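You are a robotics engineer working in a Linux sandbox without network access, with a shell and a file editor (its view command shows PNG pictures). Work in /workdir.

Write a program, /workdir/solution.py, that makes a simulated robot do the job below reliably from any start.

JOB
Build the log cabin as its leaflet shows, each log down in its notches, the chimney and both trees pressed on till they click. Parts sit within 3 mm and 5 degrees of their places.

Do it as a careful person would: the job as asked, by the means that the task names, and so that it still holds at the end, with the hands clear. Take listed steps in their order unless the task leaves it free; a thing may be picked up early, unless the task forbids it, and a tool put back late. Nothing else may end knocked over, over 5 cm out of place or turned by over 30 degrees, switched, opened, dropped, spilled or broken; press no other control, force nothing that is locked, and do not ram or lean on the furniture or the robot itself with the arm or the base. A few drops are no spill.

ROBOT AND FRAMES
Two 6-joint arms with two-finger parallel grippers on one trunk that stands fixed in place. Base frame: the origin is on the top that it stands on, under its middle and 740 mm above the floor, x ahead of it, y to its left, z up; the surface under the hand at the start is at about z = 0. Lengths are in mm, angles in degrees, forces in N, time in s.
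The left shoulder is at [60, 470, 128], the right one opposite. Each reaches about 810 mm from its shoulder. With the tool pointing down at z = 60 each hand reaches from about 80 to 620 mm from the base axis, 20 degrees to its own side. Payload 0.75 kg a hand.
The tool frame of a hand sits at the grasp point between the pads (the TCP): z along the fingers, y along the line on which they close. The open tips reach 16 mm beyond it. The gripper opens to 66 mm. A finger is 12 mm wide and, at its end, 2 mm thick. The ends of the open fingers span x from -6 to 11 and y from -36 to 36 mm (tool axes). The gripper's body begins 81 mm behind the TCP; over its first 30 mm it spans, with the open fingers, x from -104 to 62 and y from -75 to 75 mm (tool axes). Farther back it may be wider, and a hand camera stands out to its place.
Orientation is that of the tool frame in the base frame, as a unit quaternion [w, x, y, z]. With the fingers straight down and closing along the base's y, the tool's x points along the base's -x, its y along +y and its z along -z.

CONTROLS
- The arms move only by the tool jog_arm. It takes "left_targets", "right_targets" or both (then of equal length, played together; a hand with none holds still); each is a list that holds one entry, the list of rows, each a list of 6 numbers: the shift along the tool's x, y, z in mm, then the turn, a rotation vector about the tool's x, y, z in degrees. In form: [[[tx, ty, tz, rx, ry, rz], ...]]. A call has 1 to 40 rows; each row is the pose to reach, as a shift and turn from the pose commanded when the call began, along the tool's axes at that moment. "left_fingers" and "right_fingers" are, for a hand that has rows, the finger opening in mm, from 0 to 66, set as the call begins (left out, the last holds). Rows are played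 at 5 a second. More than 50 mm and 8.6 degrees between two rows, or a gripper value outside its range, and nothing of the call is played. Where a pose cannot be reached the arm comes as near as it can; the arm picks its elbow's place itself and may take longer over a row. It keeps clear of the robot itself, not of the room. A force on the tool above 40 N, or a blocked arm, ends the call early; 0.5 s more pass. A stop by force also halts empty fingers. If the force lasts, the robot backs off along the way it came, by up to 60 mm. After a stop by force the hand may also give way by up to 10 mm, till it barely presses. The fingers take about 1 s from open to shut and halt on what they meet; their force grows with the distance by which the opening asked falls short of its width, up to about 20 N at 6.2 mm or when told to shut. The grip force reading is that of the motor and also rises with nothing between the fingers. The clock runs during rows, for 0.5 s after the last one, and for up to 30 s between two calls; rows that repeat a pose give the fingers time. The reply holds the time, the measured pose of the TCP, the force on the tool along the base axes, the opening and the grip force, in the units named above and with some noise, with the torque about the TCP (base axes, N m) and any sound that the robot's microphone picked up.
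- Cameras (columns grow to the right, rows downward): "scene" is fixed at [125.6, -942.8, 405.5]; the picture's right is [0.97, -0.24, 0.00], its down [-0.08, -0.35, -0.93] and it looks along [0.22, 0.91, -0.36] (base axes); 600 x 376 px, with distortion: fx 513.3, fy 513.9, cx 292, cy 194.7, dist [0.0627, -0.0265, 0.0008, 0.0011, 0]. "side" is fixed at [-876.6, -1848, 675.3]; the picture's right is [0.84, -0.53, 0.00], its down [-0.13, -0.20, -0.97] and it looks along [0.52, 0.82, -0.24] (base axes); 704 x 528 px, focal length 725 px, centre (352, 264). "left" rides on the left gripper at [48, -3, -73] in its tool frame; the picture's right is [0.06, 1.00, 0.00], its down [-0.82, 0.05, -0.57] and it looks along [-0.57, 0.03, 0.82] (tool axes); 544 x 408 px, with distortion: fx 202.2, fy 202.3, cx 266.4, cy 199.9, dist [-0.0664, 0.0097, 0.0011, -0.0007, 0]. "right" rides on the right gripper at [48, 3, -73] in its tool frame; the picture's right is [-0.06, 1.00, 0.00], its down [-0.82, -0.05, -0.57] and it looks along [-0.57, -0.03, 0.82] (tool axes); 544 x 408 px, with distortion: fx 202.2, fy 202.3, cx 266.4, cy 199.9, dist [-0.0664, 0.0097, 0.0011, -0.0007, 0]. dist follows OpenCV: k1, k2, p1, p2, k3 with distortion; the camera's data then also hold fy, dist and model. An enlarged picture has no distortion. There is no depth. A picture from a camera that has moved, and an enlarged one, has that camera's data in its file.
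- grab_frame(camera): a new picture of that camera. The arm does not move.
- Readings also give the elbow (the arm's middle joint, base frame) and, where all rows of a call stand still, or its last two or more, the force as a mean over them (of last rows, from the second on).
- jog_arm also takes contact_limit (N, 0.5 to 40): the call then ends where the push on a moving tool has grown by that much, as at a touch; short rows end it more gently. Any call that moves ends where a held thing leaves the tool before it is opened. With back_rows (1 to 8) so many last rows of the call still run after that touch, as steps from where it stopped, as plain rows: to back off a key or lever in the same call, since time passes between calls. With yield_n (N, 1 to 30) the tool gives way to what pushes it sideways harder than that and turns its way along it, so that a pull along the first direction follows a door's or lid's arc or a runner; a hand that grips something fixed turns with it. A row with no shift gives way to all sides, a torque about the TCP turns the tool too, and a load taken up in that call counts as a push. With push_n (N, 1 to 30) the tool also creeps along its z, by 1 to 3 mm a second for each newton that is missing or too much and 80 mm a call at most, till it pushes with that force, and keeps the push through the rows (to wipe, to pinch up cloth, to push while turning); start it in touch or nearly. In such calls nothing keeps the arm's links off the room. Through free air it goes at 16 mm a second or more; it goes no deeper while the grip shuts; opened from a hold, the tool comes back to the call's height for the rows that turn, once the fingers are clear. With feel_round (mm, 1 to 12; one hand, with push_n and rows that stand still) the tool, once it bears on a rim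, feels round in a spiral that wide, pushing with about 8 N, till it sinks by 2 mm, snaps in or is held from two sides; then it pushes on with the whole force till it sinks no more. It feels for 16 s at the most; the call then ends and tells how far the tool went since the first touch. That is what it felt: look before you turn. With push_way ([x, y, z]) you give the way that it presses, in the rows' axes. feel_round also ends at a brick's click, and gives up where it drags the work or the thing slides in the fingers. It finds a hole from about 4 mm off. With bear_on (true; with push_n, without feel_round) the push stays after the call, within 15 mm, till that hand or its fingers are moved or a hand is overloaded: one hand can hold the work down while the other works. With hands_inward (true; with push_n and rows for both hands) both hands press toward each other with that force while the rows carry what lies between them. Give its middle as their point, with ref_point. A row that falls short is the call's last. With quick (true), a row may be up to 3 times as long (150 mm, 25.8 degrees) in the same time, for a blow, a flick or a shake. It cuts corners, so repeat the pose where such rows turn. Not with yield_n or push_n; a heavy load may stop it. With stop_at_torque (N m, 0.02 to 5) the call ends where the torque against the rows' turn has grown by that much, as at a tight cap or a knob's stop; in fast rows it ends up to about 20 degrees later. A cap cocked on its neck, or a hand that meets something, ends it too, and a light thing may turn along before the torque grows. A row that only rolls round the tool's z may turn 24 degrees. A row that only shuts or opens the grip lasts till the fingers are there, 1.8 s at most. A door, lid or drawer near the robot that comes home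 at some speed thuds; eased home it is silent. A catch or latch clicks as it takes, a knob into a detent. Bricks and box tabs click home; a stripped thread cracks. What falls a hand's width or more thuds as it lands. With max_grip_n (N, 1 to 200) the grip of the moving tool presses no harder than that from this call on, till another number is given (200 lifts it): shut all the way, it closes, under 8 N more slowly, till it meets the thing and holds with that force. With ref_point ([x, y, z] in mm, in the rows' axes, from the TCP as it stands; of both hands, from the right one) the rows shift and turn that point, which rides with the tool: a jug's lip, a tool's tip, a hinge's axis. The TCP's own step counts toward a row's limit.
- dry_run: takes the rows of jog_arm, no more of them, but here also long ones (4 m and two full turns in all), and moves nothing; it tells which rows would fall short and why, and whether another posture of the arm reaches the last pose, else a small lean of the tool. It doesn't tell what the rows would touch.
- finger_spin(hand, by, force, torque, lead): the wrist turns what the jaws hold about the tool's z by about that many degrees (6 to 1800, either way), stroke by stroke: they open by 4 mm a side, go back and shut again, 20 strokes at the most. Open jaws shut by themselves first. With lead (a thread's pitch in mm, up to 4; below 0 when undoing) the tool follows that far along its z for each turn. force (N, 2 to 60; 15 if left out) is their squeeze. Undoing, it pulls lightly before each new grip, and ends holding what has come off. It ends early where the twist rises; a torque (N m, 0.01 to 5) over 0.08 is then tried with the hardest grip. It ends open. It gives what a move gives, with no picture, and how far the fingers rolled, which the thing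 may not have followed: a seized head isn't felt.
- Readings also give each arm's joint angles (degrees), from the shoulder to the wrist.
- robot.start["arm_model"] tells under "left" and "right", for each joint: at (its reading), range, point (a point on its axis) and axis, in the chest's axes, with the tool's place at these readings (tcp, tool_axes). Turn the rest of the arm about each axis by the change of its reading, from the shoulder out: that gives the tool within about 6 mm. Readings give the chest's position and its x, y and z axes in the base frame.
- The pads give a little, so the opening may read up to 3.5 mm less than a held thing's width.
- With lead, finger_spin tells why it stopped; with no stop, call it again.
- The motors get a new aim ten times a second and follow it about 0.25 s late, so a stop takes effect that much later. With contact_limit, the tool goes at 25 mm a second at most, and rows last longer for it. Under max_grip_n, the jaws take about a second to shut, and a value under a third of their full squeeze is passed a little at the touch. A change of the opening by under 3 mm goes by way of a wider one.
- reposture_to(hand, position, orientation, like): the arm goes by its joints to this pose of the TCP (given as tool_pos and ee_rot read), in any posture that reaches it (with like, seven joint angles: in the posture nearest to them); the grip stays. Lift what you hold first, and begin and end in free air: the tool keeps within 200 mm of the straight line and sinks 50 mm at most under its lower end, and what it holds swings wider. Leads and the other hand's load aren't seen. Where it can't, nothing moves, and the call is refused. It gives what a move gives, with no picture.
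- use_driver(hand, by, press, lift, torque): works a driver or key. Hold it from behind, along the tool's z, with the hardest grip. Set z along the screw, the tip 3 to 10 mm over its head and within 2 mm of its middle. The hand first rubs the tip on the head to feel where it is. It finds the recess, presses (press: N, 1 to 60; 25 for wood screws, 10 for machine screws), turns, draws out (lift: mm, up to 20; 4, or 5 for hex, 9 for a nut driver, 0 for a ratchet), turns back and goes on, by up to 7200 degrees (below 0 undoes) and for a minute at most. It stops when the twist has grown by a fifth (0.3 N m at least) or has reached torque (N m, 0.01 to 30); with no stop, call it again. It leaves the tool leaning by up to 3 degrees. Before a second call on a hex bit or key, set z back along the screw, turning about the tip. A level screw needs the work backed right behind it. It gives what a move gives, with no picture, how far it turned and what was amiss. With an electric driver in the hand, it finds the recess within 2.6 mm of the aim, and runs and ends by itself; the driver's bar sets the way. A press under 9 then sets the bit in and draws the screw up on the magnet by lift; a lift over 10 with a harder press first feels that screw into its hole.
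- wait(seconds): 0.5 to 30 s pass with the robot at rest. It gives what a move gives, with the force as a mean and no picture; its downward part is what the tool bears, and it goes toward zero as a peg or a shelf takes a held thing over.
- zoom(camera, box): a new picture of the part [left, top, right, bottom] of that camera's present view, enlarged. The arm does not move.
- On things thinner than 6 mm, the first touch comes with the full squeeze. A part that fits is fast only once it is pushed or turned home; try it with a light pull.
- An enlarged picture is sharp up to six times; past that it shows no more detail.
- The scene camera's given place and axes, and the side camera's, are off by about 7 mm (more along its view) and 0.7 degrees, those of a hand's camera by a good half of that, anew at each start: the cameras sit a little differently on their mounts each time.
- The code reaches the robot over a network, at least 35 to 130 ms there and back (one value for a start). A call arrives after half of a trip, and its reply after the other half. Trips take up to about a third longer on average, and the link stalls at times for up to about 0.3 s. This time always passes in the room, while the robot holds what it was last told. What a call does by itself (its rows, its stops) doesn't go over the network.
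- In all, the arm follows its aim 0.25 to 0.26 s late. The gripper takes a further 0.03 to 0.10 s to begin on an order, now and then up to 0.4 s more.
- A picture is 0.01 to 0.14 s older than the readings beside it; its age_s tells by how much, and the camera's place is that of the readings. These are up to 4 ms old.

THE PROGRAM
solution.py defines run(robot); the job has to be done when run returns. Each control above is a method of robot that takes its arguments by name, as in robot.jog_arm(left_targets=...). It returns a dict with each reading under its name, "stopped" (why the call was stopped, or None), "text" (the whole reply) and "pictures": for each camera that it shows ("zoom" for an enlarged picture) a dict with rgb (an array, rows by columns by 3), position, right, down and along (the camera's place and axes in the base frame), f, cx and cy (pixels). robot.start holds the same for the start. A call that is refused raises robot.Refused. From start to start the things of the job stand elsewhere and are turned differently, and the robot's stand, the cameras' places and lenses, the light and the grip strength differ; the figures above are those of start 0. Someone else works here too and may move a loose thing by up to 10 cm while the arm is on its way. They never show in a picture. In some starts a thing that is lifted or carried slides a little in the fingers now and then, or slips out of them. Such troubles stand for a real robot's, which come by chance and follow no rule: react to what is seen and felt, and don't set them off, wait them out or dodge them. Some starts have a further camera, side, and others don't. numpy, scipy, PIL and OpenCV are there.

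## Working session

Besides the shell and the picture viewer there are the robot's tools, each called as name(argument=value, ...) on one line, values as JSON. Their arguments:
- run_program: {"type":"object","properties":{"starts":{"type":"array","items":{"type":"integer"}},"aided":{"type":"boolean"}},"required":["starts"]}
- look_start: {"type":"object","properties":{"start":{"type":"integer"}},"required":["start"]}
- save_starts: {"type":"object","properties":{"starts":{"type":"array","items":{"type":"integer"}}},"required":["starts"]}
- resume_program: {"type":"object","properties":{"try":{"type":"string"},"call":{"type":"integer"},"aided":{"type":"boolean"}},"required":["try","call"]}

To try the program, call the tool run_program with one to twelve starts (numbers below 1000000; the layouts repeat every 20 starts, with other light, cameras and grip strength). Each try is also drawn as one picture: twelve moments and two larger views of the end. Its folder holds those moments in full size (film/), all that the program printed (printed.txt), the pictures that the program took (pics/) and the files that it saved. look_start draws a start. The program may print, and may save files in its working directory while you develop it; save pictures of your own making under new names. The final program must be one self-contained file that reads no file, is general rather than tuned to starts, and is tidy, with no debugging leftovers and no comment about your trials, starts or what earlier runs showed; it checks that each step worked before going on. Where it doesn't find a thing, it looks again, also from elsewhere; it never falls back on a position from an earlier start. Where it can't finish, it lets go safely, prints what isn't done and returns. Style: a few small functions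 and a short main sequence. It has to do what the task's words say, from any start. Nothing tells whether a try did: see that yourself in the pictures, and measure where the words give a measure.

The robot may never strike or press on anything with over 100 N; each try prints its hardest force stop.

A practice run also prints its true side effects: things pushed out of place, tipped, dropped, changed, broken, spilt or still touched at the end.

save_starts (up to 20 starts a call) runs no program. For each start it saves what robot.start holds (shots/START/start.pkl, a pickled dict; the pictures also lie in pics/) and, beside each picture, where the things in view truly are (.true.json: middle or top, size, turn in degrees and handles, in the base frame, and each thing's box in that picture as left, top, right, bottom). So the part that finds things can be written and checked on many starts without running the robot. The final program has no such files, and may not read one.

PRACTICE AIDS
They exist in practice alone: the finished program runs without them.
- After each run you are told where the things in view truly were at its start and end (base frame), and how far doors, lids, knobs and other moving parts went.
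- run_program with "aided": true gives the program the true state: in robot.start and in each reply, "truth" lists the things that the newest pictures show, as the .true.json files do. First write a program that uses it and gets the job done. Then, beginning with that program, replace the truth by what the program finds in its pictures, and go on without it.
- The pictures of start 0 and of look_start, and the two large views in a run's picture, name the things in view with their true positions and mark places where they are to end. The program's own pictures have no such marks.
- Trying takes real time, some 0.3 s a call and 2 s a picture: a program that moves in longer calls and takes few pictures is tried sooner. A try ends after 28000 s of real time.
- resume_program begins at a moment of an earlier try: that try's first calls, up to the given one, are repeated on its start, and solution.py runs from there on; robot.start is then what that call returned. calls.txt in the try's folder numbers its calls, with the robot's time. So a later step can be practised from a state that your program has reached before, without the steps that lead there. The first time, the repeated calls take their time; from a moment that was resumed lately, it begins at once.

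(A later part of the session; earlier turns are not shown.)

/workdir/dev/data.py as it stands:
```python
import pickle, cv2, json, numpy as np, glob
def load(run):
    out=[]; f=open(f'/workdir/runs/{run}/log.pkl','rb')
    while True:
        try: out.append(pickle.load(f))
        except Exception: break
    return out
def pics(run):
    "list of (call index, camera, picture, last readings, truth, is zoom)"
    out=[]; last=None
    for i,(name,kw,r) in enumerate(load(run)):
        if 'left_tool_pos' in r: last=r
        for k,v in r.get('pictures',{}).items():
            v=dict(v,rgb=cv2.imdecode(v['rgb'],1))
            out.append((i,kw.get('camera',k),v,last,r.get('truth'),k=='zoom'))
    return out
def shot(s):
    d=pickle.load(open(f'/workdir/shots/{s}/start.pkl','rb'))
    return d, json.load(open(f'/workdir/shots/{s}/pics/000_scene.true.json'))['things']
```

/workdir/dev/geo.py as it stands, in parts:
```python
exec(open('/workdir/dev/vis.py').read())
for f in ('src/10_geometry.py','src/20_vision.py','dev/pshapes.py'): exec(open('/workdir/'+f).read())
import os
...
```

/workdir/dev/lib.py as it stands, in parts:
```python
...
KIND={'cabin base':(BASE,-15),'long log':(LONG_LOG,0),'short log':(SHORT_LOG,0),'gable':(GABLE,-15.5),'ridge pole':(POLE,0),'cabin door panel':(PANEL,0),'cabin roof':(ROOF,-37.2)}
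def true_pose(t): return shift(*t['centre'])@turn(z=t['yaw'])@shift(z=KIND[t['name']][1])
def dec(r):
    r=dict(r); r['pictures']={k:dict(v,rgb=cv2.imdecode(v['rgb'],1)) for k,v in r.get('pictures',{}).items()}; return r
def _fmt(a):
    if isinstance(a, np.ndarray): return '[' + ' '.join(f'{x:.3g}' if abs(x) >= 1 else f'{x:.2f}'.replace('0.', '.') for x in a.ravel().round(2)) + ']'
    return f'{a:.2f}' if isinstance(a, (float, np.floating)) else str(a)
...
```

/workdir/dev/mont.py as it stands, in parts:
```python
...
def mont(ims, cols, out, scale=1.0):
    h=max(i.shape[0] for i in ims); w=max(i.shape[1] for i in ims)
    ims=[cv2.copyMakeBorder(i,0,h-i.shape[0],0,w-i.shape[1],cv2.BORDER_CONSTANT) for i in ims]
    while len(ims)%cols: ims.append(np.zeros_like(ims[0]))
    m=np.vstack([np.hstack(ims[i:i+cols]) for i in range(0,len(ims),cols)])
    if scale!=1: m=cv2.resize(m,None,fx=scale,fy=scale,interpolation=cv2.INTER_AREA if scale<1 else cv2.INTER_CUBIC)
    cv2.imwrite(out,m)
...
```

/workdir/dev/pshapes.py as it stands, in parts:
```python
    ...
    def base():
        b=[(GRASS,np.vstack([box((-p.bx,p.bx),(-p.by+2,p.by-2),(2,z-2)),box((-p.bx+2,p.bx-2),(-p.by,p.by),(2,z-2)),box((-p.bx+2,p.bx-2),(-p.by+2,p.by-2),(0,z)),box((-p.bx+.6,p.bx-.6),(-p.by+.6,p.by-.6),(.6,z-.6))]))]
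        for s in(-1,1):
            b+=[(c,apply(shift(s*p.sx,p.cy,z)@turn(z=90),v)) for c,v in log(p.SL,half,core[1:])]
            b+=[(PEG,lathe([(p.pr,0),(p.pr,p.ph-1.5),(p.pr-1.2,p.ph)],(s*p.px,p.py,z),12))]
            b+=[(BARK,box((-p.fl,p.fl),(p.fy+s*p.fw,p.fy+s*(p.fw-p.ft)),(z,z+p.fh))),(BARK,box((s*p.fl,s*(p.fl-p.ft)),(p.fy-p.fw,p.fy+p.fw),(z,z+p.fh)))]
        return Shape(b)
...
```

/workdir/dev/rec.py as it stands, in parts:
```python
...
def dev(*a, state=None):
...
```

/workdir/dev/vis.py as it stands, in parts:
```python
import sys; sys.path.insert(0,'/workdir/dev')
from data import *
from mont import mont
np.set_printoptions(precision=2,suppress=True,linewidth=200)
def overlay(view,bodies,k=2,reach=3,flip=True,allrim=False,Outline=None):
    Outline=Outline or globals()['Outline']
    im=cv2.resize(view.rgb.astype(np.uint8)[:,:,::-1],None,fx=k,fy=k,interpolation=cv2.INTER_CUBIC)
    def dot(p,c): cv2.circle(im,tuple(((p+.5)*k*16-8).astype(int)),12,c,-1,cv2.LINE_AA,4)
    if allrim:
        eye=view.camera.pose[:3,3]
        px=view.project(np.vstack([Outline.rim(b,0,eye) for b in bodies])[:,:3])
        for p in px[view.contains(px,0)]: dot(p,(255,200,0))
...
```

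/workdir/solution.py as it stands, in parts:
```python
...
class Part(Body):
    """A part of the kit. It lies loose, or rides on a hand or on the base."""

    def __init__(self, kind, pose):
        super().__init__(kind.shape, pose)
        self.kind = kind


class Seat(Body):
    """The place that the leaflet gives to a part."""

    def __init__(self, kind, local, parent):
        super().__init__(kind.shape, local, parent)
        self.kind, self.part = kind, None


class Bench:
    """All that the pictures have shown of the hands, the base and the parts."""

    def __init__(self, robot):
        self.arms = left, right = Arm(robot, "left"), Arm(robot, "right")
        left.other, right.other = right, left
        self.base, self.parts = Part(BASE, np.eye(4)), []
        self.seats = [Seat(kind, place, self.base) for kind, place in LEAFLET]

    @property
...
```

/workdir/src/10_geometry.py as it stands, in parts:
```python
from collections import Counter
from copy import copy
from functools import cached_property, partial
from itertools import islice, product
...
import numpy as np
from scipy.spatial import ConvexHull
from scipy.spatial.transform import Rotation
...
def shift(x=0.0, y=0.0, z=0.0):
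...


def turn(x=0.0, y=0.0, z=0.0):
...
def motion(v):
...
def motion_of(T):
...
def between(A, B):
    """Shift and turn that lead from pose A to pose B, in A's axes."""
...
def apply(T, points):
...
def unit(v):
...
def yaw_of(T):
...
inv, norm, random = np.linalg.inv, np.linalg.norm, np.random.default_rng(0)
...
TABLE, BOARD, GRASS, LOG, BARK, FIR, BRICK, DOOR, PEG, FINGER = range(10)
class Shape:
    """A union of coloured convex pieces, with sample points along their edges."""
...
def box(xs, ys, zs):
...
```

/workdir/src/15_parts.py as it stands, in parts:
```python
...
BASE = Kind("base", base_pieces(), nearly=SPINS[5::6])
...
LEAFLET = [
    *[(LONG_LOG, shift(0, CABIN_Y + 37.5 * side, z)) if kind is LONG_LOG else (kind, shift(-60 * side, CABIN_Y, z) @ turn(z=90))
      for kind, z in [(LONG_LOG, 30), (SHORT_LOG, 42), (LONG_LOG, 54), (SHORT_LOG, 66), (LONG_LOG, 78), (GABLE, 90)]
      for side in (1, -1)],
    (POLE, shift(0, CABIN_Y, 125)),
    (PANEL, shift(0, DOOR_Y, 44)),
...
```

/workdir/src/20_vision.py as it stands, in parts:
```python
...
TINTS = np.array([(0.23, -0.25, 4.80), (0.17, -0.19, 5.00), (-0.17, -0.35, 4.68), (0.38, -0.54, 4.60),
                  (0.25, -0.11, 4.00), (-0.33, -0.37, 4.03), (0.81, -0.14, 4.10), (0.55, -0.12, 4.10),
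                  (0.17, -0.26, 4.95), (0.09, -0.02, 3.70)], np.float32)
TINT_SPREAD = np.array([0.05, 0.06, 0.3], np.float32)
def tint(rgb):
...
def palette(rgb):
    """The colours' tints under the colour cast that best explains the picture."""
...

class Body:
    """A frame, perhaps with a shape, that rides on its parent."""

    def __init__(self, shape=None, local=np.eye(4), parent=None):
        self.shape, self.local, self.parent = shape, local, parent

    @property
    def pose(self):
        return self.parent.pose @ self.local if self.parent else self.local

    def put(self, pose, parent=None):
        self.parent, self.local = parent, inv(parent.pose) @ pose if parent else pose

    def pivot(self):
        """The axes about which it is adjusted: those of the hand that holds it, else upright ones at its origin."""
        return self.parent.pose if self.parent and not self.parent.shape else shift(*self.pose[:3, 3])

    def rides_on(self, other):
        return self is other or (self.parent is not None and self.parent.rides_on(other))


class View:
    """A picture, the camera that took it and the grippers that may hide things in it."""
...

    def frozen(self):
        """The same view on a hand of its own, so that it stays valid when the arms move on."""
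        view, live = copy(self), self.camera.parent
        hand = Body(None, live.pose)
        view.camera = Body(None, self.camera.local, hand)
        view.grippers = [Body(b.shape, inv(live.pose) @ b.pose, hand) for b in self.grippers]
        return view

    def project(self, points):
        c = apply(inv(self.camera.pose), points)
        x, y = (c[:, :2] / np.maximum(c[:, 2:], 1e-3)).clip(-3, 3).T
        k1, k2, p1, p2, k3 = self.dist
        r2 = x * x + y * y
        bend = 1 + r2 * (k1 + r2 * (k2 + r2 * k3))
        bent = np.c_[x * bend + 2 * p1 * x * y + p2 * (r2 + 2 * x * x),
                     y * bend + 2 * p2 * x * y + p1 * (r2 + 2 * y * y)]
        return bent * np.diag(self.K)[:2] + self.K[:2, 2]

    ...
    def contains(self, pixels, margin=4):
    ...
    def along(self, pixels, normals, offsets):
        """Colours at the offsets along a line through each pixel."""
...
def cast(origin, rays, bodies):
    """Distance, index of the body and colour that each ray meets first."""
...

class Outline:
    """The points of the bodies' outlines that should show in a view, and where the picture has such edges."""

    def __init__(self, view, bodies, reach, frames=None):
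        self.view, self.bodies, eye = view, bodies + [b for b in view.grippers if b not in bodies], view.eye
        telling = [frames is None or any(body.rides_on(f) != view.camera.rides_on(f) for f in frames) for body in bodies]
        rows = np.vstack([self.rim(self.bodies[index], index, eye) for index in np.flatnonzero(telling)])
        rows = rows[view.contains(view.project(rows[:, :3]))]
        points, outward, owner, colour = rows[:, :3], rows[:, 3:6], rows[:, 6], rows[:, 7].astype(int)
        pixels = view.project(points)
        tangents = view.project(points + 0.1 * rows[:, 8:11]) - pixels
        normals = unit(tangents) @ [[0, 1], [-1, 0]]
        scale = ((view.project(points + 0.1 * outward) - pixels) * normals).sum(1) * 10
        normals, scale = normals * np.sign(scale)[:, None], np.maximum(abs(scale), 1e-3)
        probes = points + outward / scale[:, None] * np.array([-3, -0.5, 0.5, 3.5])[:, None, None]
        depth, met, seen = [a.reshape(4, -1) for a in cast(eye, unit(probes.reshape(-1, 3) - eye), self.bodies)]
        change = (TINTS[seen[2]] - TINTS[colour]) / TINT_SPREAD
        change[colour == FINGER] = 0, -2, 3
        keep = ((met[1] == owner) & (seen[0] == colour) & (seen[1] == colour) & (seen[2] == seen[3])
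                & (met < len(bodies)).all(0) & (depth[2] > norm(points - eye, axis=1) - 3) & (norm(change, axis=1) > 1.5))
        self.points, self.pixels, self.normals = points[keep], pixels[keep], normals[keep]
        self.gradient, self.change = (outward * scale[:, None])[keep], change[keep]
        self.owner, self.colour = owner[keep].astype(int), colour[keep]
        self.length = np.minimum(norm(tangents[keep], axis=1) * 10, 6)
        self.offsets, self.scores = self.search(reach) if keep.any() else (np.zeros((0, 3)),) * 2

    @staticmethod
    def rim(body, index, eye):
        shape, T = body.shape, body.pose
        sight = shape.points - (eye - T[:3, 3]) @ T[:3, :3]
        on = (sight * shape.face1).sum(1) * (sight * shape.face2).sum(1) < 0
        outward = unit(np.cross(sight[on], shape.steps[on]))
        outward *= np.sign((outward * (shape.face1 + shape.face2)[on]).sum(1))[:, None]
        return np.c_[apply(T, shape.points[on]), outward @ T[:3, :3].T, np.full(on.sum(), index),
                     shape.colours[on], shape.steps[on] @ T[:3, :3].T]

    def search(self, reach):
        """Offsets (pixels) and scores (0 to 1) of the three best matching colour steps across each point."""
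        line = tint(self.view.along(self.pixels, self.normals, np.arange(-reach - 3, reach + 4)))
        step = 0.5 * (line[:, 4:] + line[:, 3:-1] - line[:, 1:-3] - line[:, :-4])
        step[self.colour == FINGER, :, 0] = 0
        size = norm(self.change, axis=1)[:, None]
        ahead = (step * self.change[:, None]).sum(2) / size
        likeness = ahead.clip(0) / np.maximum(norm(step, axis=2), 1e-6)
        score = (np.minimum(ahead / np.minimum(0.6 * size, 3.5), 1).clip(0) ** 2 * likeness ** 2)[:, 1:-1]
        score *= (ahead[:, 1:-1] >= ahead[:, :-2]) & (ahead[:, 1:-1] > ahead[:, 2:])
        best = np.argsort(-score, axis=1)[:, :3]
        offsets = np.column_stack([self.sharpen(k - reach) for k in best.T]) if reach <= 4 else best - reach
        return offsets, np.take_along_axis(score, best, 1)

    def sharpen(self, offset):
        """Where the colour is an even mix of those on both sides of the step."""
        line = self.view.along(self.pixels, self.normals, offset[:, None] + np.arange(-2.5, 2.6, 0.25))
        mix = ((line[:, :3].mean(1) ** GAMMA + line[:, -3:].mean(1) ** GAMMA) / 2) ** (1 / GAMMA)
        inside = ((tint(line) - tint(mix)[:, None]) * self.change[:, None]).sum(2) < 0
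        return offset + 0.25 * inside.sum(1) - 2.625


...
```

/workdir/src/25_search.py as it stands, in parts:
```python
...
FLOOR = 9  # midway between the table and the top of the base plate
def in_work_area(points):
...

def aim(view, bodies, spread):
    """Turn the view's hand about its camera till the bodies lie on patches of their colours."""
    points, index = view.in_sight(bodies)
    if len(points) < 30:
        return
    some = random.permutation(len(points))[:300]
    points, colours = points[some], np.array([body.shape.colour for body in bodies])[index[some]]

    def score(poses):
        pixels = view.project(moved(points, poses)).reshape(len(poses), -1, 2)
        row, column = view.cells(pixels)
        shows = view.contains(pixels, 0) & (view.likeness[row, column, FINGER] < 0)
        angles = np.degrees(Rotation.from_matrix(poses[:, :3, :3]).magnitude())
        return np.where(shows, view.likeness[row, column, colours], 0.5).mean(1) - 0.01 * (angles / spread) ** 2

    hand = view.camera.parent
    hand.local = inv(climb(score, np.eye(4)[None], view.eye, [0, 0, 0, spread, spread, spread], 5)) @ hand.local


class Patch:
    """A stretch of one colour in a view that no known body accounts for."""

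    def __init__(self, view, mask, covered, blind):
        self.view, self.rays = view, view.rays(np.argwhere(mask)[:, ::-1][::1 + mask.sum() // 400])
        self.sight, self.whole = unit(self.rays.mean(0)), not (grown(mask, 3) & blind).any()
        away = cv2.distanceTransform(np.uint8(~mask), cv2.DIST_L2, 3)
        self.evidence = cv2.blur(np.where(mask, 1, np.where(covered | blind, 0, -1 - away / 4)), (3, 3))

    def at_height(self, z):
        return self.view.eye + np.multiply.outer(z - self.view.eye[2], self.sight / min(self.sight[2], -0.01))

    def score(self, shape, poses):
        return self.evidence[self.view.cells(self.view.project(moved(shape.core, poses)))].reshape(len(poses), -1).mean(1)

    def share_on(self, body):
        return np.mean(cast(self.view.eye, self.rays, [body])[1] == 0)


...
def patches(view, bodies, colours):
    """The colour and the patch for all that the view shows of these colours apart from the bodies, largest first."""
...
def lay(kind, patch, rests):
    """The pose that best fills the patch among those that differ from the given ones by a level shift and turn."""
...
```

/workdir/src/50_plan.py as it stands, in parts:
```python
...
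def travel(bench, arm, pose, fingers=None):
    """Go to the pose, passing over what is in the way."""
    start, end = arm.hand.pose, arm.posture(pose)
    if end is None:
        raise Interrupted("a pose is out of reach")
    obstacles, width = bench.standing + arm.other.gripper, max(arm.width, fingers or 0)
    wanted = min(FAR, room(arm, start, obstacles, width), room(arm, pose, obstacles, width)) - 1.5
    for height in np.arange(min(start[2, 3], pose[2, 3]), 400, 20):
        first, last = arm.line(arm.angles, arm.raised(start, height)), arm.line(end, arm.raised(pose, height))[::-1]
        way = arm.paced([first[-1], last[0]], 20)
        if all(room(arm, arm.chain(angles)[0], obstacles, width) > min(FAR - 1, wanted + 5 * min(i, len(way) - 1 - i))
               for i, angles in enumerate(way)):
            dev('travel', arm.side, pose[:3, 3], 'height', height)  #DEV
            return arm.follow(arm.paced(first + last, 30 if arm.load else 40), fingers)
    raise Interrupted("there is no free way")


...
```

```bash
cd /workdir && export OMP_NUM_THREADS=1 && cp -r src /tmp/src_v1 && python3 - <<'E'
s=open('src/20_vision.py').read()
a=s.index('    def rides_on(self, other):')
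s=s[:a]+'''    def twists(self):
        """For each of its errors, how that shifts the point at the base frame's origin and how it turns."""
        T = self.pivot()
        return np.vstack([np.c_[T[:3, :3].T, np.zeros((3, 3))], hinges(T[:3, 3], T[:3, :3].T)])

    def nudge(self, errors):
        self.put(self.pivot() @ motion(errors) @ inv(self.pivot()) @ self.pose, self.parent)

'''+s[a:]
s=s.replace('''class Body:
''','''def hinges(points, axes):
    return np.radians(np.c_[np.cross(points, axes), axes])


class Body:
''')
a=s.index('    def frozen(self):'); b=s.index('    def project(self')
s=s[:a]+s[b:]
a=s.index('class Outline:')
s=s[:a]+'''class Outline:
    """The points of the bodies' outlines that should show in a view, and where the picture has such edges."""

    def __init__(self, view, bodies, scenery=()):
        known, eye = list(dict.fromkeys([*bodies, *scenery])), view.eye
        self.view, solids = view, list(dict.fromkeys(known + view.grippers))
        rows = np.vstack([self.rim(body, index, eye) for index, body in enumerate(bodies)])
        rows = rows[view.contains(view.project(rows[:, :3]))]
        points, outward, owner, colour = rows[:, :3], rows[:, 3:6], rows[:, 6], rows[:, 7].astype(int)
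        pixels = view.project(points)
        tangents = view.project(points + 0.1 * rows[:, 8:11]) - pixels
        normals = unit(tangents) @ [[0, 1], [-1, 0]]
        scale = ((view.project(points + 0.1 * outward) - pixels) * normals).sum(1) * 10
        normals, scale = normals * np.sign(scale)[:, None], np.maximum(abs(scale), 1e-3)
        probes = points + outward / scale[:, None] * np.array([-3, -0.5, 0.5, 3.5])[:, None, None]
        depth, met, seen = [a.reshape(4, -1) for a in cast(eye, unit(probes.reshape(-1, 3) - eye), solids)]
        change = (TINTS[seen[2]] - TINTS[colour]) / TINT_SPREAD
        change[colour == FINGER] = 0, -2, 3
        keep = ((met[1] == owner) & (seen[0] == colour) & (seen[1] == colour) & (seen[2] == seen[3])
                & (met < len(known)).all(0) & (depth[2] > norm(points - eye, axis=1) - 3) & (norm(change, axis=1) > 1.5))
        self.points, self.pixels, self.normals = points[keep], pixels[keep], normals[keep]
        self.gradient, self.change = (outward * scale[:, None])[keep], change[keep]
        self.owner, self.colour = owner[keep].astype(int), colour[keep]
        self.length = np.minimum(norm(tangents[keep], axis=1) * 10, 6)
        self.tolerance = np.hypot(0.75, 0.3 * scale[keep])

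    @staticmethod
    def rim(body, index, eye):
        shape, T = body.shape, body.pose
        sight = shape.points - (eye - T[:3, 3]) @ T[:3, :3]
        on = (sight * shape.face1).sum(1) * (sight * shape.face2).sum(1) < 0
        outward = unit(np.cross(sight[on], shape.steps[on]))
        outward *= np.sign((outward * (shape.face1 + shape.face2)[on]).sum(1))[:, None]
        return np.c_[apply(T, shape.points[on]), outward @ T[:3, :3].T, np.full(on.sum(), index),
                     shape.colours[on], shape.steps[on] @ T[:3, :3].T]

    def search(self, reach):
        """Offsets (pixels) and scores (0 to 1) of the three best matching colour steps within reach of each point."""
        most = int(np.ceil(reach.max()))
        line = tint(self.view.along(self.pixels, self.normals, np.arange(-most - 3, most + 4)))
        step = 0.5 * (line[:, 4:] + line[:, 3:-1] - line[:, 1:-3] - line[:, :-4])
        step[self.colour == FINGER, :, 0] = 0
        size = norm(self.change, axis=1)[:, None]
        ahead = (step * self.change[:, None]).sum(2) / size
        likeness = ahead.clip(0) / np.maximum(norm(step, axis=2), 1e-6)
        score = (np.minimum(ahead / np.minimum(0.6 * size, 3.5), 1).clip(0) ** 2 * likeness ** 2)[:, 1:-1]
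        score *= (ahead[:, 1:-1] >= ahead[:, :-2]) & (ahead[:, 1:-1] > ahead[:, 2:])
        score *= abs(np.arange(-most, most + 1)) < reach[:, None] + 1
        best = np.argsort(-score, axis=1)[:, :3]
        return best - most, np.take_along_axis(score, best, 1)

    def sharpen(self, offset):
        """Where the colour is an even mix of those on both sides of the step."""
        line = self.view.along(self.pixels, self.normals, offset[:, None] + np.arange(-2.5, 2.6, 0.25))
        mix = (line[:, :3].mean(1) + line[:, -3:].mean(1)) / 2
        inside = ((tint(line) - tint(mix)[:, None]) * self.change[:, None]).sum(2) < 0
        return offset + 0.25 * inside.sum(1) - 2.625


class Belief:
    """How far each frame may be from where it is taken to be, and how these errors hang together."""

    def __init__(self, slacks):
        ends = np.cumsum([len(slack) for slack in slacks.values()])
        self.slots = {frame: slice(end - len(slacks[frame]), end) for frame, end in zip(slacks, ends)}
        self.covariance = np.diag(np.concatenate(list(slacks.values())) ** 2.0)

    def loosen(self, frame, slack, kept=1):
        """Keep this share of the frame's errors and add new ones."""
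        scale, added = np.ones(len(self.covariance)), np.zeros(len(self.covariance))
        scale[self.slots[frame]], added[self.slots[frame]] = kept, np.square(slack)
        self.covariance = self.covariance * np.outer(scale, scale) + np.diag(added)

    def doubt(self, frame):
        return np.sqrt(np.diag(self.covariance)[self.slots[frame]].clip(0))

    def snapshot(self):
        return [(thing, dict(vars(thing))) for thing in (self, *self.slots)]


def restore(snapshot):
    for thing, state in snapshot:
        vars(thing).update(state)


class Fit:
    """Corrects the belief's frames till the bodies' outlines lie on the picture's edges."""

    SWELL = 0.4  # pixels by which blur may make a whole body look larger or smaller

    def __init__(self, view, bodies, belief, scenery=()):
        self.bodies, self.belief = bodies, belief
        self.prior = block_diag(belief.covariance, np.eye(len(bodies)) * self.SWELL ** 2)
        self.gone, self.knowledge = np.zeros(len(self.prior)), np.zeros_like(self.prior)
        self.lengths = self.agreed = np.zeros(len(bodies))
        width = 24
        while width:
            outline = Outline(view, bodies, scenery)
            width = self.refine(outline, width) if len(outline.points) > 5 else 0
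        posterior = np.linalg.solve(np.eye(len(self.prior)) + self.prior @ self.knowledge, self.prior)
        belief.covariance = ((posterior + posterior.T) / 2)[:-len(bodies), :-len(bodies)]

    def jacobian(self, outline):
        wrenches, columns = np.c_[outline.gradient, np.cross(outline.points, outline.gradient)], []
        for frame in self.belief.slots:
            carried = np.array([body.rides_on(frame) for body in self.bodies], float) - outline.view.camera.rides_on(frame)
            columns.append(wrenches @ frame.twists().T * carried[outline.owner, None])
        return np.hstack(columns + [np.eye(len(self.bodies))[outline.owner]])

    def refine(self, outline, width):
        """One round that heeds edges about this many pixels off. Gives the width for the next round, or 0."""
        J = self.jacobian(outline)
        used = np.flatnonzero(J.any(0))
        J, prior, gone = J[:, used], self.prior[np.ix_(used, used)], self.gone[used]
        widths = np.minimum(1.5 * np.sqrt(((J @ prior) * J).sum(1)), width)
        offsets, scores = outline.search(1.5 + 1.7 * np.hypot(widths, outline.tolerance))
        if width < 1:
            offsets = np.column_stack([outline.sharpen(column) for column in offsets.T])
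        offsets = offsets + (J @ gone)[:, None]
        for share in np.geomspace(1, 0.25, 8):
            spread = np.hypot(share * widths, outline.tolerance)[:, None]
            chance = scores * np.exp(-0.5 * ((offsets - (J @ gone)[:, None]) / spread) ** 2)
            chance *= outline.length[:, None] / 12 / spread ** 2 / (chance.sum(1, keepdims=True) + 0.3)
            knowledge = J.T @ (J * chance.sum(1, keepdims=True))
            pull = np.linalg.solve(np.eye(len(used)) + knowledge @ prior, J.T @ (chance * offsets).sum(1))
            gone = prior @ pull
        agrees = (abs(offsets - (J @ gone)[:, None]) < 2 * outline.tolerance[:, None]) & (scores > 0.25)
        self.lengths, self.agreed = (np.bincount(outline.owner, outline.length * counts, len(self.bodies))
                                     for counts in (1, agrees.any(1)))
        step = self.prior[:, used] @ pull - self.gone
        for frame, slot in self.belief.slots.items():
            frame.nudge(step[slot])
        self.gone[:-len(self.bodies)] += step[:-len(self.bodies)]
        self.knowledge = np.zeros_like(self.prior)
        self.knowledge[np.ix_(used, used)], self.surprise = knowledge, gone @ pull
        return np.quantile(widths, 0.97) * 0.4 if width >= 1 else 0

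    def seen(self, *bodies):
        """The length in pixels of these bodies' outlines that should show."""
        return sum(self.lengths[self.bodies.index(body)] for body in bodies)

    def support(self, *bodies):
        """The share of these bodies' outlines that lies on edges."""
        return sum(self.agreed[self.bodies.index(body)] for body in bodies) / max(self.seen(*bodies), 1)
'''
open('src/20_vision.py','w').write(s)
s=open('src/10_geometry.py').read()
s=s.replace('from scipy.spatial import','from scipy.linalg import block_diag\nfrom scipy.spatial import',1).replace('from copy import copy\n','')
open('src/10_geometry.py','w').write(s)
s=open('src/25_search.py').read()
a=s.index('def aim('); b=s.index('class Patch:')
open('src/25_search.py','w').write(s[:a]+s[b:])
E
cat > src/30_arm.py <<'E'


# ---------------------------------------------------------------- the arms

DOWN = turn(y=180)
PAD = 6  # the middle of the pads lies this far beyond the TCP
WRIST, REACH = (0, 0, -200), 586
FINGER_TIP = np.vstack([box((-1.4, 7.9), (0, 1.5), (15.4,)), box((-12.4, 16.6), (2.3, 17), (-22.6,))])
FINGER_ROOT = np.vstack([box((-14, 18), (0.5, 18), (-20,)), box((-24, 29), (0.5, 24), (-34,)),
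                         box((-28, 29), (0.5, 24), (-55,)), box((-22, 22), (0.5, 28), (-81,))])
PALM = [box((-26, 30), (-75, 75), (-115, -79)), box((-110, 36), (-30, 30), (-200, -90)),
        box((36, 66), (-20, 20), (-98, -64))]


class Interrupted(Exception):
    """A step did not go as planned and has to be taken up again."""


class Arm(Body):
    """One arm. Its pose is the true one of the hand; its moves allow for the sag and friction of the joints."""

    def __init__(self, robot, side):
        super().__init__()
        self.robot, self.side, self.sign = robot, side, 1 if side == "left" else -1
        model, chest = robot.start["arm_model"][side], np.array(robot.start["chest position"])
        used = norm(model["axis"], axis=1) > 0.5
        self.zero, self.limits = np.array(model["at"])[used], np.array(model["range"])[used]
        self.points, self.axes = np.array(model["point"])[used] + chest, unit(np.array(model["axis"])[used])
        self.home = frame(model["tcp"] + chest, *model["tool_axes"])
        picture = robot.start["pictures"][side]
        mount = frame(*(picture[key] for key in ("position", "right", "down", "along")))
        self.camera = Body(None, inv(self.tool(robot.start)) @ mount, self)
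        self.colours = palette(picture["rgb"])
        self.tips = [Body(Shape([(FINGER, FINGER_TIP * [1, s, 1])], 1.5), parent=self) for s in (-1, 1)]
        self.roots = [Body(Shape([(FINGER, FINGER_ROOT * [1, s, 1])], 10), parent=self) for s in (-1, 1)]
        self.palm = Body(Shape([(FINGER, corners) for corners in PALM], 15), parent=self)
        self.other = self.load = None
        self.readings = self.last_seen = self.zero  # the joint angles as read, now and at the last picture
        self.bias = np.zeros((2, 6))  # true angles less those read: a steady share, and one that changes with posture
        self.lag = self.play(self.zero)[0]  # commanded angles less those read
        self.heading = np.zeros(6)  # the way each joint last turned
        self.read(robot.start)

    @property
    def angles(self):
        return self.readings + self.bias.sum(0)

    @property
    def gripper(self):
        return [body for body in (*self.tips, *self.roots, self.palm, self.load) if body]

    def twists(self):
        return np.tile(hinges(*self.chain(self.angles)[1:]), (2, 1))

    def nudge(self, errors):
        self.bias = self.bias + np.reshape(errors, (2, 6))
        self.local = self.chain(self.angles)[0]

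    def tool(self, reply):
        T = shift(*reply[self.side + "_tool_pos"])
        T[:3, :3] = Rotation.from_quat(np.roll(reply[self.side + "_ee_rot"], -1)).as_matrix()
        return T

    def chain(self, angles):
        """The tool's pose and the joints' points and axes at these angles."""
        T, points, axes = np.eye(4), [], []
        for point, axis, change in zip(self.points, self.axes, angles - self.zero):
            points.append(apply(T, point))
            axes.append(T[:3, :3] @ axis)
            joint = turn(*axis * change)
            joint[:3, 3] = point - joint[:3, :3] @ point
            T = T @ joint
        return T @ self.home, np.array(points), np.array(axes)

    def solve(self, pose, angles):
        for _ in range(30):
            T, points, axes = self.chain(angles)
            miss = np.r_[pose[:3, 3] - T[:3, 3], motion_of(pose @ inv(T))[3:]]
            if abs(miss).max() < 0.005:
                break
            step = np.linalg.solve(np.c_[np.radians(np.cross(axes, T[:3, 3] - points)), axes].T, miss)
            angles = angles + step * min(1, 25 / abs(step).max())
        return angles

    def stretch(self, pose):
        return norm(apply(pose, WRIST) - self.points[1])

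    def raised(self, pose, height):
        """The pose moved up to at least this height, and drawn in as far as the arm's length asks."""
        pose = shift(z=max(height - pose[2, 3], 0)) @ pose
        x, y, z = apply(pose, WRIST) - self.points[1]
        excess = max(1 - np.sqrt(max(REACH ** 2 - z ** 2, 1e4)) / np.hypot(x, y), 0)
        return shift(-x * excess, -y * excess) @ pose

    def posture(self, pose):
        """Joint angles that reach the pose well within the joints' ranges, or None."""
        if not 170 < self.stretch(pose) < REACH + 1:
            return None
        x, y, _ = apply(pose, WRIST) - self.points[0]
        bearing = np.degrees(np.arctan2(y, x))
        roll = (yaw_of(pose @ turn(z=90)) - 90 - bearing + 180) % 360 - 180
        angles = self.solve(pose, np.array([-self.sign * bearing, 0, 100, 0, 70, self.sign * roll]))
        angles[5] = (angles[5] + 180) % 360 - 180
        inside = (angles > self.limits[:, 0] + 8).all() and (angles < self.limits[:, 1] - 8).all()
        reached = abs(between(self.chain(angles)[0], pose)).max() < 0.1
        return angles if inside and reached and angles[4] > 15 and angles[2] > 25 else None

    def read(self, reply):
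        self.readings = self.solve(self.tool(reply), self.readings)
        self.local = self.chain(self.angles)[0]
        self.spread(reply[self.side + "_width"])

    def spread(self, width):
        self.width = width
        for finger, s in zip(self.tips + self.roots, (-1, 1, -1, 1)):
            finger.local = shift(y=s * width / 2)

    def view(self, picture):
        return View(picture, self.camera, self.gripper + self.other.gripper, self.colours)

    def picture(self, target=None, span=0):
        """A new view; with a target, enlarged to show span mm round it."""
        if target is None:
            return self.view(self.robot.grab_frame(camera=self.side)["pictures"][self.side])
        wide = self.view(self.robot.start["pictures"][self.side])
        half = wide.size / wide.size[0] * np.clip(wide.K[0, 0] * span / norm(target - wide.eye), 50, 240)
        middle = wide.project([target])[0].clip(half, wide.size - half)
        reply = self.robot.zoom(camera=self.side, box=[int(edge) for edge in (*middle - half, *middle + half)])
        return self.view(reply["pictures"]["zoom"])

    def play(self, angles):
        """The middle and half the width of each joint's dead band, as command less reading."""
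        _, points, axes = self.chain(angles)
        lever = np.cross(axes[1], points[1] - points[2])[2] / 1000
        return (np.array([0, -0.6 - 3.3 * lever, -0.27, 0, 0, 0]),
                np.array([0.15, max(0.8 + 1.6 * lever, 0.5), 0.39, 0.2, 0.34, 0.17]))

    def row(self, angles, heading):
        """The row that brings joints that turn this way to these true angles."""
        sag, half = self.play(angles)
        aim = angles - self.bias.sum(0) + sag + heading * half
        return between(self.chain(self.readings + self.lag)[0], self.chain(aim)[0])

    def follow(self, path, fingers=None, trust=0.0):
        """Go through a list of true joint angles, one a row.

        trust is the share of what the move falls short by that later moves make up for; 0 if it may end in touch.
        """
        for first in range(0, len(path), 36):
            goals, rows = np.array(path[first:first + 36]), []
            still = abs(goals - self.angles).max(0) < 0.08
            for before, goal in zip([self.angles, *goals], goals):
                self.heading = np.where(still | (goal == before), self.heading, np.sign(goal - before))
                rows = rows or [self.row(self.angles, np.where(still, 1, 0.8) * self.heading)]
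                rows.append(self.row(goal, self.heading))
            self.jog(rows + rows[-1:], fingers)
        self.lag = self.lag - trust * (path[-1] - self.angles)

    def jog(self, rows, fingers=None, **options):
        if fingers is not None:
            options[self.side + "_fingers"] = float(np.clip(fingers, 0, 66))
        command = self.chain(self.readings + self.lag)[0] @ motion(rows[-1])
        reply = self.robot.jog_arm(**{self.side + "_targets": [np.asarray(rows, float).tolist()]}, **options)
        self.read(reply)
        trouble = reply["stopped"] or ("the arm fell short" if "out of reach" in reply["text"] else None)
        if trouble or "push_n" in options:
            self.lag, self.heading = self.play(self.readings)[0], np.zeros(6)
        else:
            self.lag = self.solve(command, self.readings) - self.readings
        if trouble and "push_n" not in options:
            raise Interrupted(trouble)
        return reply

    def grip(self, width):
        self.jog(np.zeros((1, 6)), width)

    def paced(self, corners, step):
        """Rows along a list of joint angles, at most step mm apart and slower at both ends."""
        fine = np.vstack([np.linspace(a, b, 2 + int(abs(b - a).max() / 4))[:-1] for a, b in zip(corners, corners[1:])]
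                         + [corners[-1]])
        poses = [self.chain(angles)[0] for angles in fine]
        moves = np.array([between(a, b) for a, b in zip(poses, poses[1:])])
        gone = np.r_[0, np.maximum(norm(moves[:, :3], axis=1) / step, norm(moves[:, 3:], axis=1) / 6).cumsum()]
        ramp = np.arange(1, int(gone[-1] + min(gone[-1], 2)) + 2)
        marks = np.minimum(np.minimum(ramp, ramp[::-1]), 3).cumsum()
        return np.column_stack([np.interp(marks / marks[-1] * gone[-1], gone, column) for column in fine.T])

    def line(self, start, end):
        """Joint angles along the straight way from one set of angles to a pose."""
        origin, corners = self.chain(start)[0], [start]
        way = between(origin, end)
        for share in np.linspace(0, 1, 2 + int(norm(way[:3]) / 8))[1:]:
            corners.append(self.solve(origin @ motion(way * share), corners[-1]))
        return corners

    def move(self, pose, fingers=None, step=15, trust=0.0):
        self.follow(self.paced(self.line(self.angles, pose), step), fingers, trust)

    def rise(self, height, step=15):
        self.move(self.raised(self.pose, self.pose[2, 3] + height), step=step)

    def is_at(self, pose, within):
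        x, y, z = pose[:3, 3] - self.pose[:3, 3]
        return np.hypot(x, y) < within and abs(z) < 1 + within and norm(between(self.pose, pose)[3:]) < within

    def settle(self, pose, within, tries=3):
        """Come down to the pose, each joint always from the same side, till the readings show the hand there."""
        for _ in range(tries):
            if not self.is_at(pose, within):
                goal = self.solve(pose, self.angles)
                top = self.solve(shift(z=6) @ pose, goal)
                back = top - np.where(abs(goal - top) > 0.12, np.sign(goal - top), 1) * [0.2, 0, 0.3, 0.4, 0.3, 0.5]
                self.follow([back, back, *np.linspace([back, top], [top, goal], 3)[1:].transpose(1, 0, 2).reshape(-1, 6)],
                            trust=0.7)
                dev('  settle', pose[:3, 3] - self.pose[:3, 3], norm(between(self.pose, pose)[3:]))  #DEV
E
cat runs/008_start4/calls.txt | tr '\n' ';'; python3 - <<'E'
import sys; sys.path.insert(0,'/workdir/dev')
from data import *
for i,c,v,last,t,z in pics('008_start4'):
    if c in('left','right'): print(i,c,last[c+'_tool_pos'],last[c+'_ee_rot'],last[c+'_width'])
E
```

```text
1 2.7 s jog_arm;2 2.9 s grab_frame;3 5.6 s jog_arm;4 5.7 s grab_frame;5 8.2 s jog_arm;6 8.3 s grab_frame;7 10.6 s jog_arm;8 10.7 s grab_frame;9 13.4 s jog_arm;10 13.5 s grab_frame;11 15.9 s jog_arm;12 16.1 s grab_frame;0 right [347.4, -70.4, 215.5] [-0.004, -0.002, 1.0, -0.005] 66.1
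0 left [283.4, 213.2, 288.9] [-0.003, 0.001, 1.0, 0.004] 66.3
2 right [371.8, -269.8, 247.0] [-0.002, -0.001, 1.0, -0.004] 66.1
4 right [238.0, -97.8, 251.6] [-0.002, -0.001, 1.0, -0.003] 66.1
6 right [202.8, -271.8, 245.4] [0.004, 0.003, 1.0, 0.005] 66.1
8 left [370.5, 329.7, 249.4] [-0.001, 0.0, 1.0, 0.0] 66.3
10 left [240.2, 160.5, 248.1] [0.0, 0.001, 1.0, 0.004] 66.3
12 left [198.1, 330.4, 251.8] [0.001, 0.0, 1.0, -0.004] 66.3
```

```bash
cd /workdir && export OMP_NUM_THREADS=1 && python3 - <<'E'
s=open('src/30_arm.py').read()
a=s.index('                self.follow([back, back'); b=s.index("                dev('  settle'")
s=s[:a]+'''                self.follow([back, back, (back + top) / 2, top, (top + goal) / 2, goal], trust=0.7)
'''+s[b:]
open('src/30_arm.py','w').write(s)
E
cat > src/40_bench.py <<'E'


# ---------------------------------------------------------------- what is where

STEADY_BIAS, PASSING_BIAS = 2.0, 0.25  # degrees at each joint
MOUNT_SLACK = (4, 4, 5, 0.4, 0.4, 0.4)
DRIFT = np.array([0.15, 0.15, 0.1, 0.02, 0.02, 0.1])  # of a part, from one picture to the next


class Part(Body):
    """A part of the kit. It lies loose, or rides on a hand or on the base."""

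    def __init__(self, kind, pose=np.eye(4)):
        super().__init__(kind.shape, pose)
        self.kind, self.found = kind, False


class Seat(Body):
    """The place that the leaflet gives to a part."""

    def __init__(self, kind, local, parent):
        super().__init__(kind.shape, local, parent)
        self.kind, self.part = kind, None


class Bench:
    """All that the pictures have shown of the hands, the base and the parts."""

    def __init__(self, robot):
        self.arms = left, right = Arm(robot, "left"), Arm(robot, "right")
        left.other, right.other = right, left
        self.base, self.parts = Part(BASE), [Part(kind) for kind, _ in LEAFLET]
        self.seats = [Seat(kind, place, self.base) for kind, place in LEAFLET]
        self.belief = Belief({**dict.fromkeys(self.arms, np.repeat([STEADY_BIAS, PASSING_BIAS], 6)),
                              **dict.fromkeys([left.camera, right.camera], MOUNT_SLACK),
                              **dict.fromkeys([self.base] + self.parts, np.zeros(6))})
        for arm in self.arms:
            fit = Fit(arm.view(robot.start["pictures"][arm.side]), arm.tips, self.belief)
            dev('mount', arm.side, arm.camera.local[:3, 3], fit.support(*arm.tips))  #DEV

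    @property
    def known(self):
        return [part for part in [self.base] + self.parts if part.found]

    @property
    def standing(self):
        return [part for part in self.known if part.parent not in self.arms]

    @property
    def missing(self):
        return [part for part in self.parts if not part.found]

    def look(self, arm, target=None, span=0):
        """Take a picture and correct the hand's pose and the parts' places by it."""
        for moved in self.arms:
            kept = np.exp(-abs(moved.readings - moved.last_seen).max() / 50)
            self.belief.loosen(moved, np.repeat([0, PASSING_BIAS * np.sqrt(1.005 - kept ** 2)], 6), np.repeat([1, kept], 6))
            moved.nudge(moved.bias * [[0], [kept - 1]])
            moved.last_seen = moved.readings
        for part in self.known:
            self.belief.loosen(part, DRIFT * ([1, 1, 0, 0, 0, 1] if part is self.base else 1))
        view, bodies, before = arm.picture(target, span), self.known, self.belief.snapshot()
        pose = arm.pose  #DEV
        if bodies:
            fit = Fit(view, bodies, self.belief)
            dev('look', arm.side, between(pose, arm.pose), 'base', fit.support(self.base), int(fit.seen(self.base)), 'all', fit.support(*bodies), int(fit.seen(*bodies)), 'surprise', getattr(fit, 'surprise', 0), *[f'{b.kind.name}:{fit.support(b):.2f}' for b in bodies if fit.seen(b) > 60 and fit.support(b) < .6])  #DEV
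        return view

    def recognise(self, kind, patch, rests, slack):
        """How well a part of this kind explains the patch, from 0 to 1, and its pose."""
        pose, trials = lay(kind, patch, rests), [(0, None)]
        if patch.score(kind.shape, pose[None])[0] > -0.3 and patch.share_on(Part(kind, pose)) > 0.5:
            for variant in kind.nearly:
                part = Part(kind, pose @ variant)
                fit = Fit(patch.view, [part], Belief({part: slack}), self.known)
                trials.append((fit.support(part) * min(patch.share_on(part) + 0.05, 1), part))
        return max(trials, key=itemgetter(0))

    def admit(self, part, pose, view, slack):
        part.put(pose)
        part.found = True
        self.belief.loosen(part, slack, 0)
        Fit(view, [part], self.belief, self.known)

    def discover(self, view):
        """Take note of the missing parts that show whole in the view."""
        for colour, patch in patches(view, self.known, {part.shape.colour for part in self.missing}):
            if patch.whole and in_work_area(patch.at_height(20)):
                kinds = dict.fromkeys(kind for kind, _ in LEAFLET if kind.shape.colour == colour)
                quality, like = max((self.recognise(kind, patch, [shift(z=FLOOR) @ kind.upright], (4, 4, ZS, 0.5, 0.5, 3))
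                                     for kind in kinds), key=itemgetter(0))
                if like: dev('found', like.kind.name, quality, motion_of(like.pose))  #DEV
                for part in [part for part in self.missing if quality > 0.7 and part.kind is like.kind][:1]:
                    self.admit(part, shift(*like.pose[:2, 3], FLOOR) @ turn(z=yaw_of(like.pose)) @ part.kind.upright, view, (4, 4, ZA, 0.1, 0.1, 3))

    def find_base(self, view):
        for _, patch in islice(patches(view, [], [GRASS]), 1):
            quality, like = self.recognise(BASE, patch, [BASE.upright], (10, 10, 10, 3, 3, 5))
            dev('base', quality)  #DEV
            if quality > 0.8:
                self.admit(self.base, shift(*like.pose[:2, 3]) @ turn(z=yaw_of(like.pose)), view, (30, 30, 0, 0, 0, 8))
E
sed -i 's/arm\.hand\.pose/arm.pose/g; s/arm\.hand\b/arm/g' src/50_plan.py src/60_task.py
cat > /tmp/s1.py <<'E'
exec(open('/workdir/dev/lib.py').read())
ZS,ZA=float(sys.argv[1]),float(sys.argv[2]); verbose=len(sys.argv)>3
if not verbose: dev=lambda *a,**k:None
for s in ([int(x) for x in sys.argv[3:]] or range(4,14)):
    L=load(f'008_start{s}'); t0=time.time()
    class Rb:
        start=dec(L[0][2])
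        def grab_frame(camera): return dec(L[cur][2])
    b=Bench(Rb); out=[]
    for cur in (10,12,8,4,6,2):
        a=b.arms[L[cur][1]['camera']=='right']
        for x in b.arms: x.read(L[cur-1][2])
        a.other.last_seen=a.other.readings
        v=b.look(a)
        if not b.base.found: b.find_base(v)
        b.discover(v)
        sn=b.belief.snapshot(); f=Fit(v,b.known,b.belief); restore(sn); out.append(f.support(*b.known))
    T=L[0][2]['truth']; E=[]
    for t in T:
        k=KIND[t['name']][0]; P=true_pose(t)
        c=[p for p in b.known if p.kind is k]
        if c: E.append(min((p.pose[:3,3]-P[:3,3] for p in c),key=norm))
    E=np.array(E); E=E[norm(E,axis=1)<40]
    print(s,'support',_fmt(np.array(out)),'missing',[p.kind.name for p in b.missing],'err mean',_fmt(E.mean(0)),'sd',_fmt(E.std(0)),f'{time.time()-t0:.1f}s')
E
python3 /tmp/s1.py 3 0.5 4 | cut -c1-200; python3 /tmp/s1.py 3 0.5
```

```text
mount left [50.3 -.23 -77.1] 0.97
mount right [52.1 -2.5 -82.4] 1.00
base 1.00
found long log 0.94 [216 340 20.4 .04 .05 -95.1]
found long log 1.00 [270 336 20.1 -.07 -.06 -95.1]
found long log 1.00 [322 332 20 -.07 -.07 -95.2]
found short log 1.00 [286 515 20.7 -.04 .06 85.1]
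found short log 0.99 [339 512 19.7 .01 -.01 -95.3]
look left [1.33 -.18 -.42 .01 .01 .51] base 0.97 729 all 0.98 2540 surprise 6.31
found short log 1.00 [234 522 20.8 .01 .02 -95.5]
found long log 1.00 [375 327 20.5 -.02 -.02 -95.5]
found long log 1.00 [428 322 20.6 -.01 -.01 -95.6]
found long log 0.99 [481 317 20.2 -.04 .01 84.5]
look left [.59 2.25 .37 -.04 -.13 .25] base 1.00 631 all 0.96 3110 surprise 14.44
found short log 0.99 [395 506 20 -.03 -.04 -95.8]
found gable 0.99 [455 500 20.2 -.09 -.10 84.2]
look right [-5.92 4.56 .27 -1.68 1.52 3.45] base 1.00 990 all 0.99 1695 surprise 4.59
found tree 1.00 [231 -267 9.55 -.02 -.02 161]
found tree 1.00 [229 -192 9.09 -.01 -.02 162]
found chimney 1.00 [234 -342 9.07 -.01 -.01 -65.6]
look right [.26 -.72 1.12 .28 -.28 .11] base 1.00 671 all 1.00 942 surprise 5.93
found gable 1.00 [475 -206 20.4 -.03 -.02 -88.6]
found door 0.84 [335 -189 34.2 -.05 -.06 82.7]
look right [1.28 2.32 -1.35 -.12 .02 -.08] base 1.00 848 all 0.98 1186 surprise 4.78
found roof 0.88 [352 -376 10.5 -.12 -.07 -88.2]
4 support [.99 .99 .97 .99 .99 .95] missing ['ridge pole'] err mean [6.36 7.23 -.08] sd [.68 1.37 .22] 5.4s
4 support [.99 .99 .97 .99 .99 .95] missing ['ridge pole'] err mean [6.36 7.23 -.08] sd [.68 1.37 .22] 4.7s
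5 support [.97 .52 .41 .58 .50 .21] missing ['ridge pole', 'roof'] err mean [-5.91 -6.12 -.07] sd [18.6 14.9 .21] 4.7s
6 support [.99 .95 .98 .99 .96 .96] missing ['roof'] err mean [7.36 1.28 -.07] sd [1.48 2.06 .20] 4.7s
7 support [.98 .98 .97 .99 .99 .98] missing ['long log', 'ridge pole'] err mean [.09 -8.46 -.06] sd [4.03 1.72 .26] 4.2s
8 support [.99 .99 .96 .95 .99 .96] missing ['long log', 'gable', 'roof'] err mean [.39 -2.03 -.06] sd [1.66 1.3 .19] 5.4s
9 support [.99 .99 .97 .99 .99 .96] missing ['short log', 'ridge pole'] err mean [-5.6 -2.07 -.09] sd [1.14 1.3 .20] 5.5s
10 support [.98 .98 .97 .96 .98 .95] missing ['gable'] err mean [-.68 -3.79 -.03] sd [.46 .83 .18] 6.5s
11 support [.99 .99 .98 1 .98 .90] missing ['gable', 'ridge pole'] err mean [1.8 -2.03 -.04] sd [.54 .97 .19] 6.0s
12 support [.96 .95 .94 .99 .95 .99] missing ['ridge pole', 'roof'] err mean [2.63 -5.78 -.14] sd [2.35 1.56 .18] 5.0s
13 support [.99 .99 .98 1 .99 .97] missing ['gable'] err mean [-3.03 -2.27 -.04] sd [2.97 1.19 .19] 5.1s
```

```bash
cd /workdir && export OMP_NUM_THREADS=1 && python3 /tmp/s1.py 3 0.5 5 | cut -c1-200 | head -20
```

```text
mount left [52.3 -6.08 -79.1] 0.99
mount right [41.9 2.09 -69.4] 0.87
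base 1.00
found long log 0.95 [240 291 21.9 .10 .12 -99.8]
found long log 1.00 [294 281 20.7 -.02 -.02 -99.7]
found short log 0.91 [271 468 20.2 .08 -.07 80.2]
found long log 0.92 [503 246 21.4 -.01 -.00 -99.7]
found door 0.75 [269 -173 34.1 -.08 -.05 90.2]
look left [3.09 3.32 3.89 -.07 .68 .56] base 0.31 322 all 0.13 1647 surprise 8.43 base:0.31 long log:0.09 long log:0.16 short log:0.05 long log:0.02
found long log 0.99 [210 290 19.7 .02 .01 -100]
found short log 1.00 [241 466 19.5 -.05 -.05 -100]
found long log 0.99 [261 281 21 .01 -.01 80]
found gable 0.98 [453 426 19.6 -.05 -.06 -101]
found short log 0.57 [317 -18.5 21 .00 -.01 2.97]
found ridge pole 0.12 [569 227 16.4 -.00 -.00 -11.2]
look left [1.12 .93 -.88 .09 .04 .27] base 0.02 1128 all 0.24 2976 surprise 6.29 base:0.02 long log:0.28 short log:0.14 long log:0.26 gable:0.60
found long log 0.89 [367 287 21.4 -.02 .01 -100]
found long log 1.00 [419 278 20.7 .00 -.00 -100]
found short log 0.94 [347 472 19.9 .02 -.02 79.3]
found short log 0.95 [294 482 20.4 .01 -.02 -101]
```

```bash
cd /workdir && export OMP_NUM_THREADS=1 && cat > /tmp/s2.py <<'E'
exec(open('/workdir/dev/lib.py').read())
ZS,ZA=3,.5
L=load(f'008_start5'); ims=[]
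class Rb:
    start=dec(L[0][2])
    def grab_frame(camera): return dec(L[cur][2])
b=Bench(Rb); print([(t['centre'],t['yaw']) for t in L[0][2]['truth'][:3]])
for cur in (10,12):
    a=b.arms[0]
    for x in b.arms: x.read(L[cur-1][2])
    v=b.look(a)
    if not b.base.found: b.find_base(v); print(motion_of(b.base.pose),a.bias,b.belief.doubt(a))
    b.discover(v); ims.append(overlay(v,b.known,k=2)); print(L[cur][2]['truth'][0])
mont(ims,2,'/tmp/m.png',.75)
E
python3 /tmp/s2.py | grep -v found
```

```text
mount left [52.3 -6.08 -79.1] 0.99
mount right [41.9 2.09 -69.4] 0.87
[([360.0, 43.0, 15.0], -90.0), ([217.0, 286.0, 21.0], -92.0), ([270.0, 285.0, 21.0], -92.0)]
base 1.00
[350.46  28.62   0.    -0.    -0.   -97.88] [[ 0.03  0.12  0.07 -0.19 -0.97  0.01]
 [ 0.    0.    0.   -0.   -0.02  0.  ]] [1.69 1.28 1.51 0.62 1.17 1.93 0.25 0.25 0.25 0.25 0.25 0.25]Traceback (most recent call last):
  File "/tmp/s2.py", line 13, in <module>
    b.discover(v); ims.append(overlay(v,b.known,k=2)); print(L[cur][2]['truth'][0])
                              ~~~~~~~^^^^^^^^^^^^^^^
  File "<string>", line 13, in overlay
  File "/workdir/src/20_vision.py", line 153, in __init__
    known, eye = list(dict.fromkeys([*bodies, *scenery])), view.eye
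                                    ^^^^^^^^^^^^^^^^^^^
TypeError: Value after * must be an iterable, not int
```

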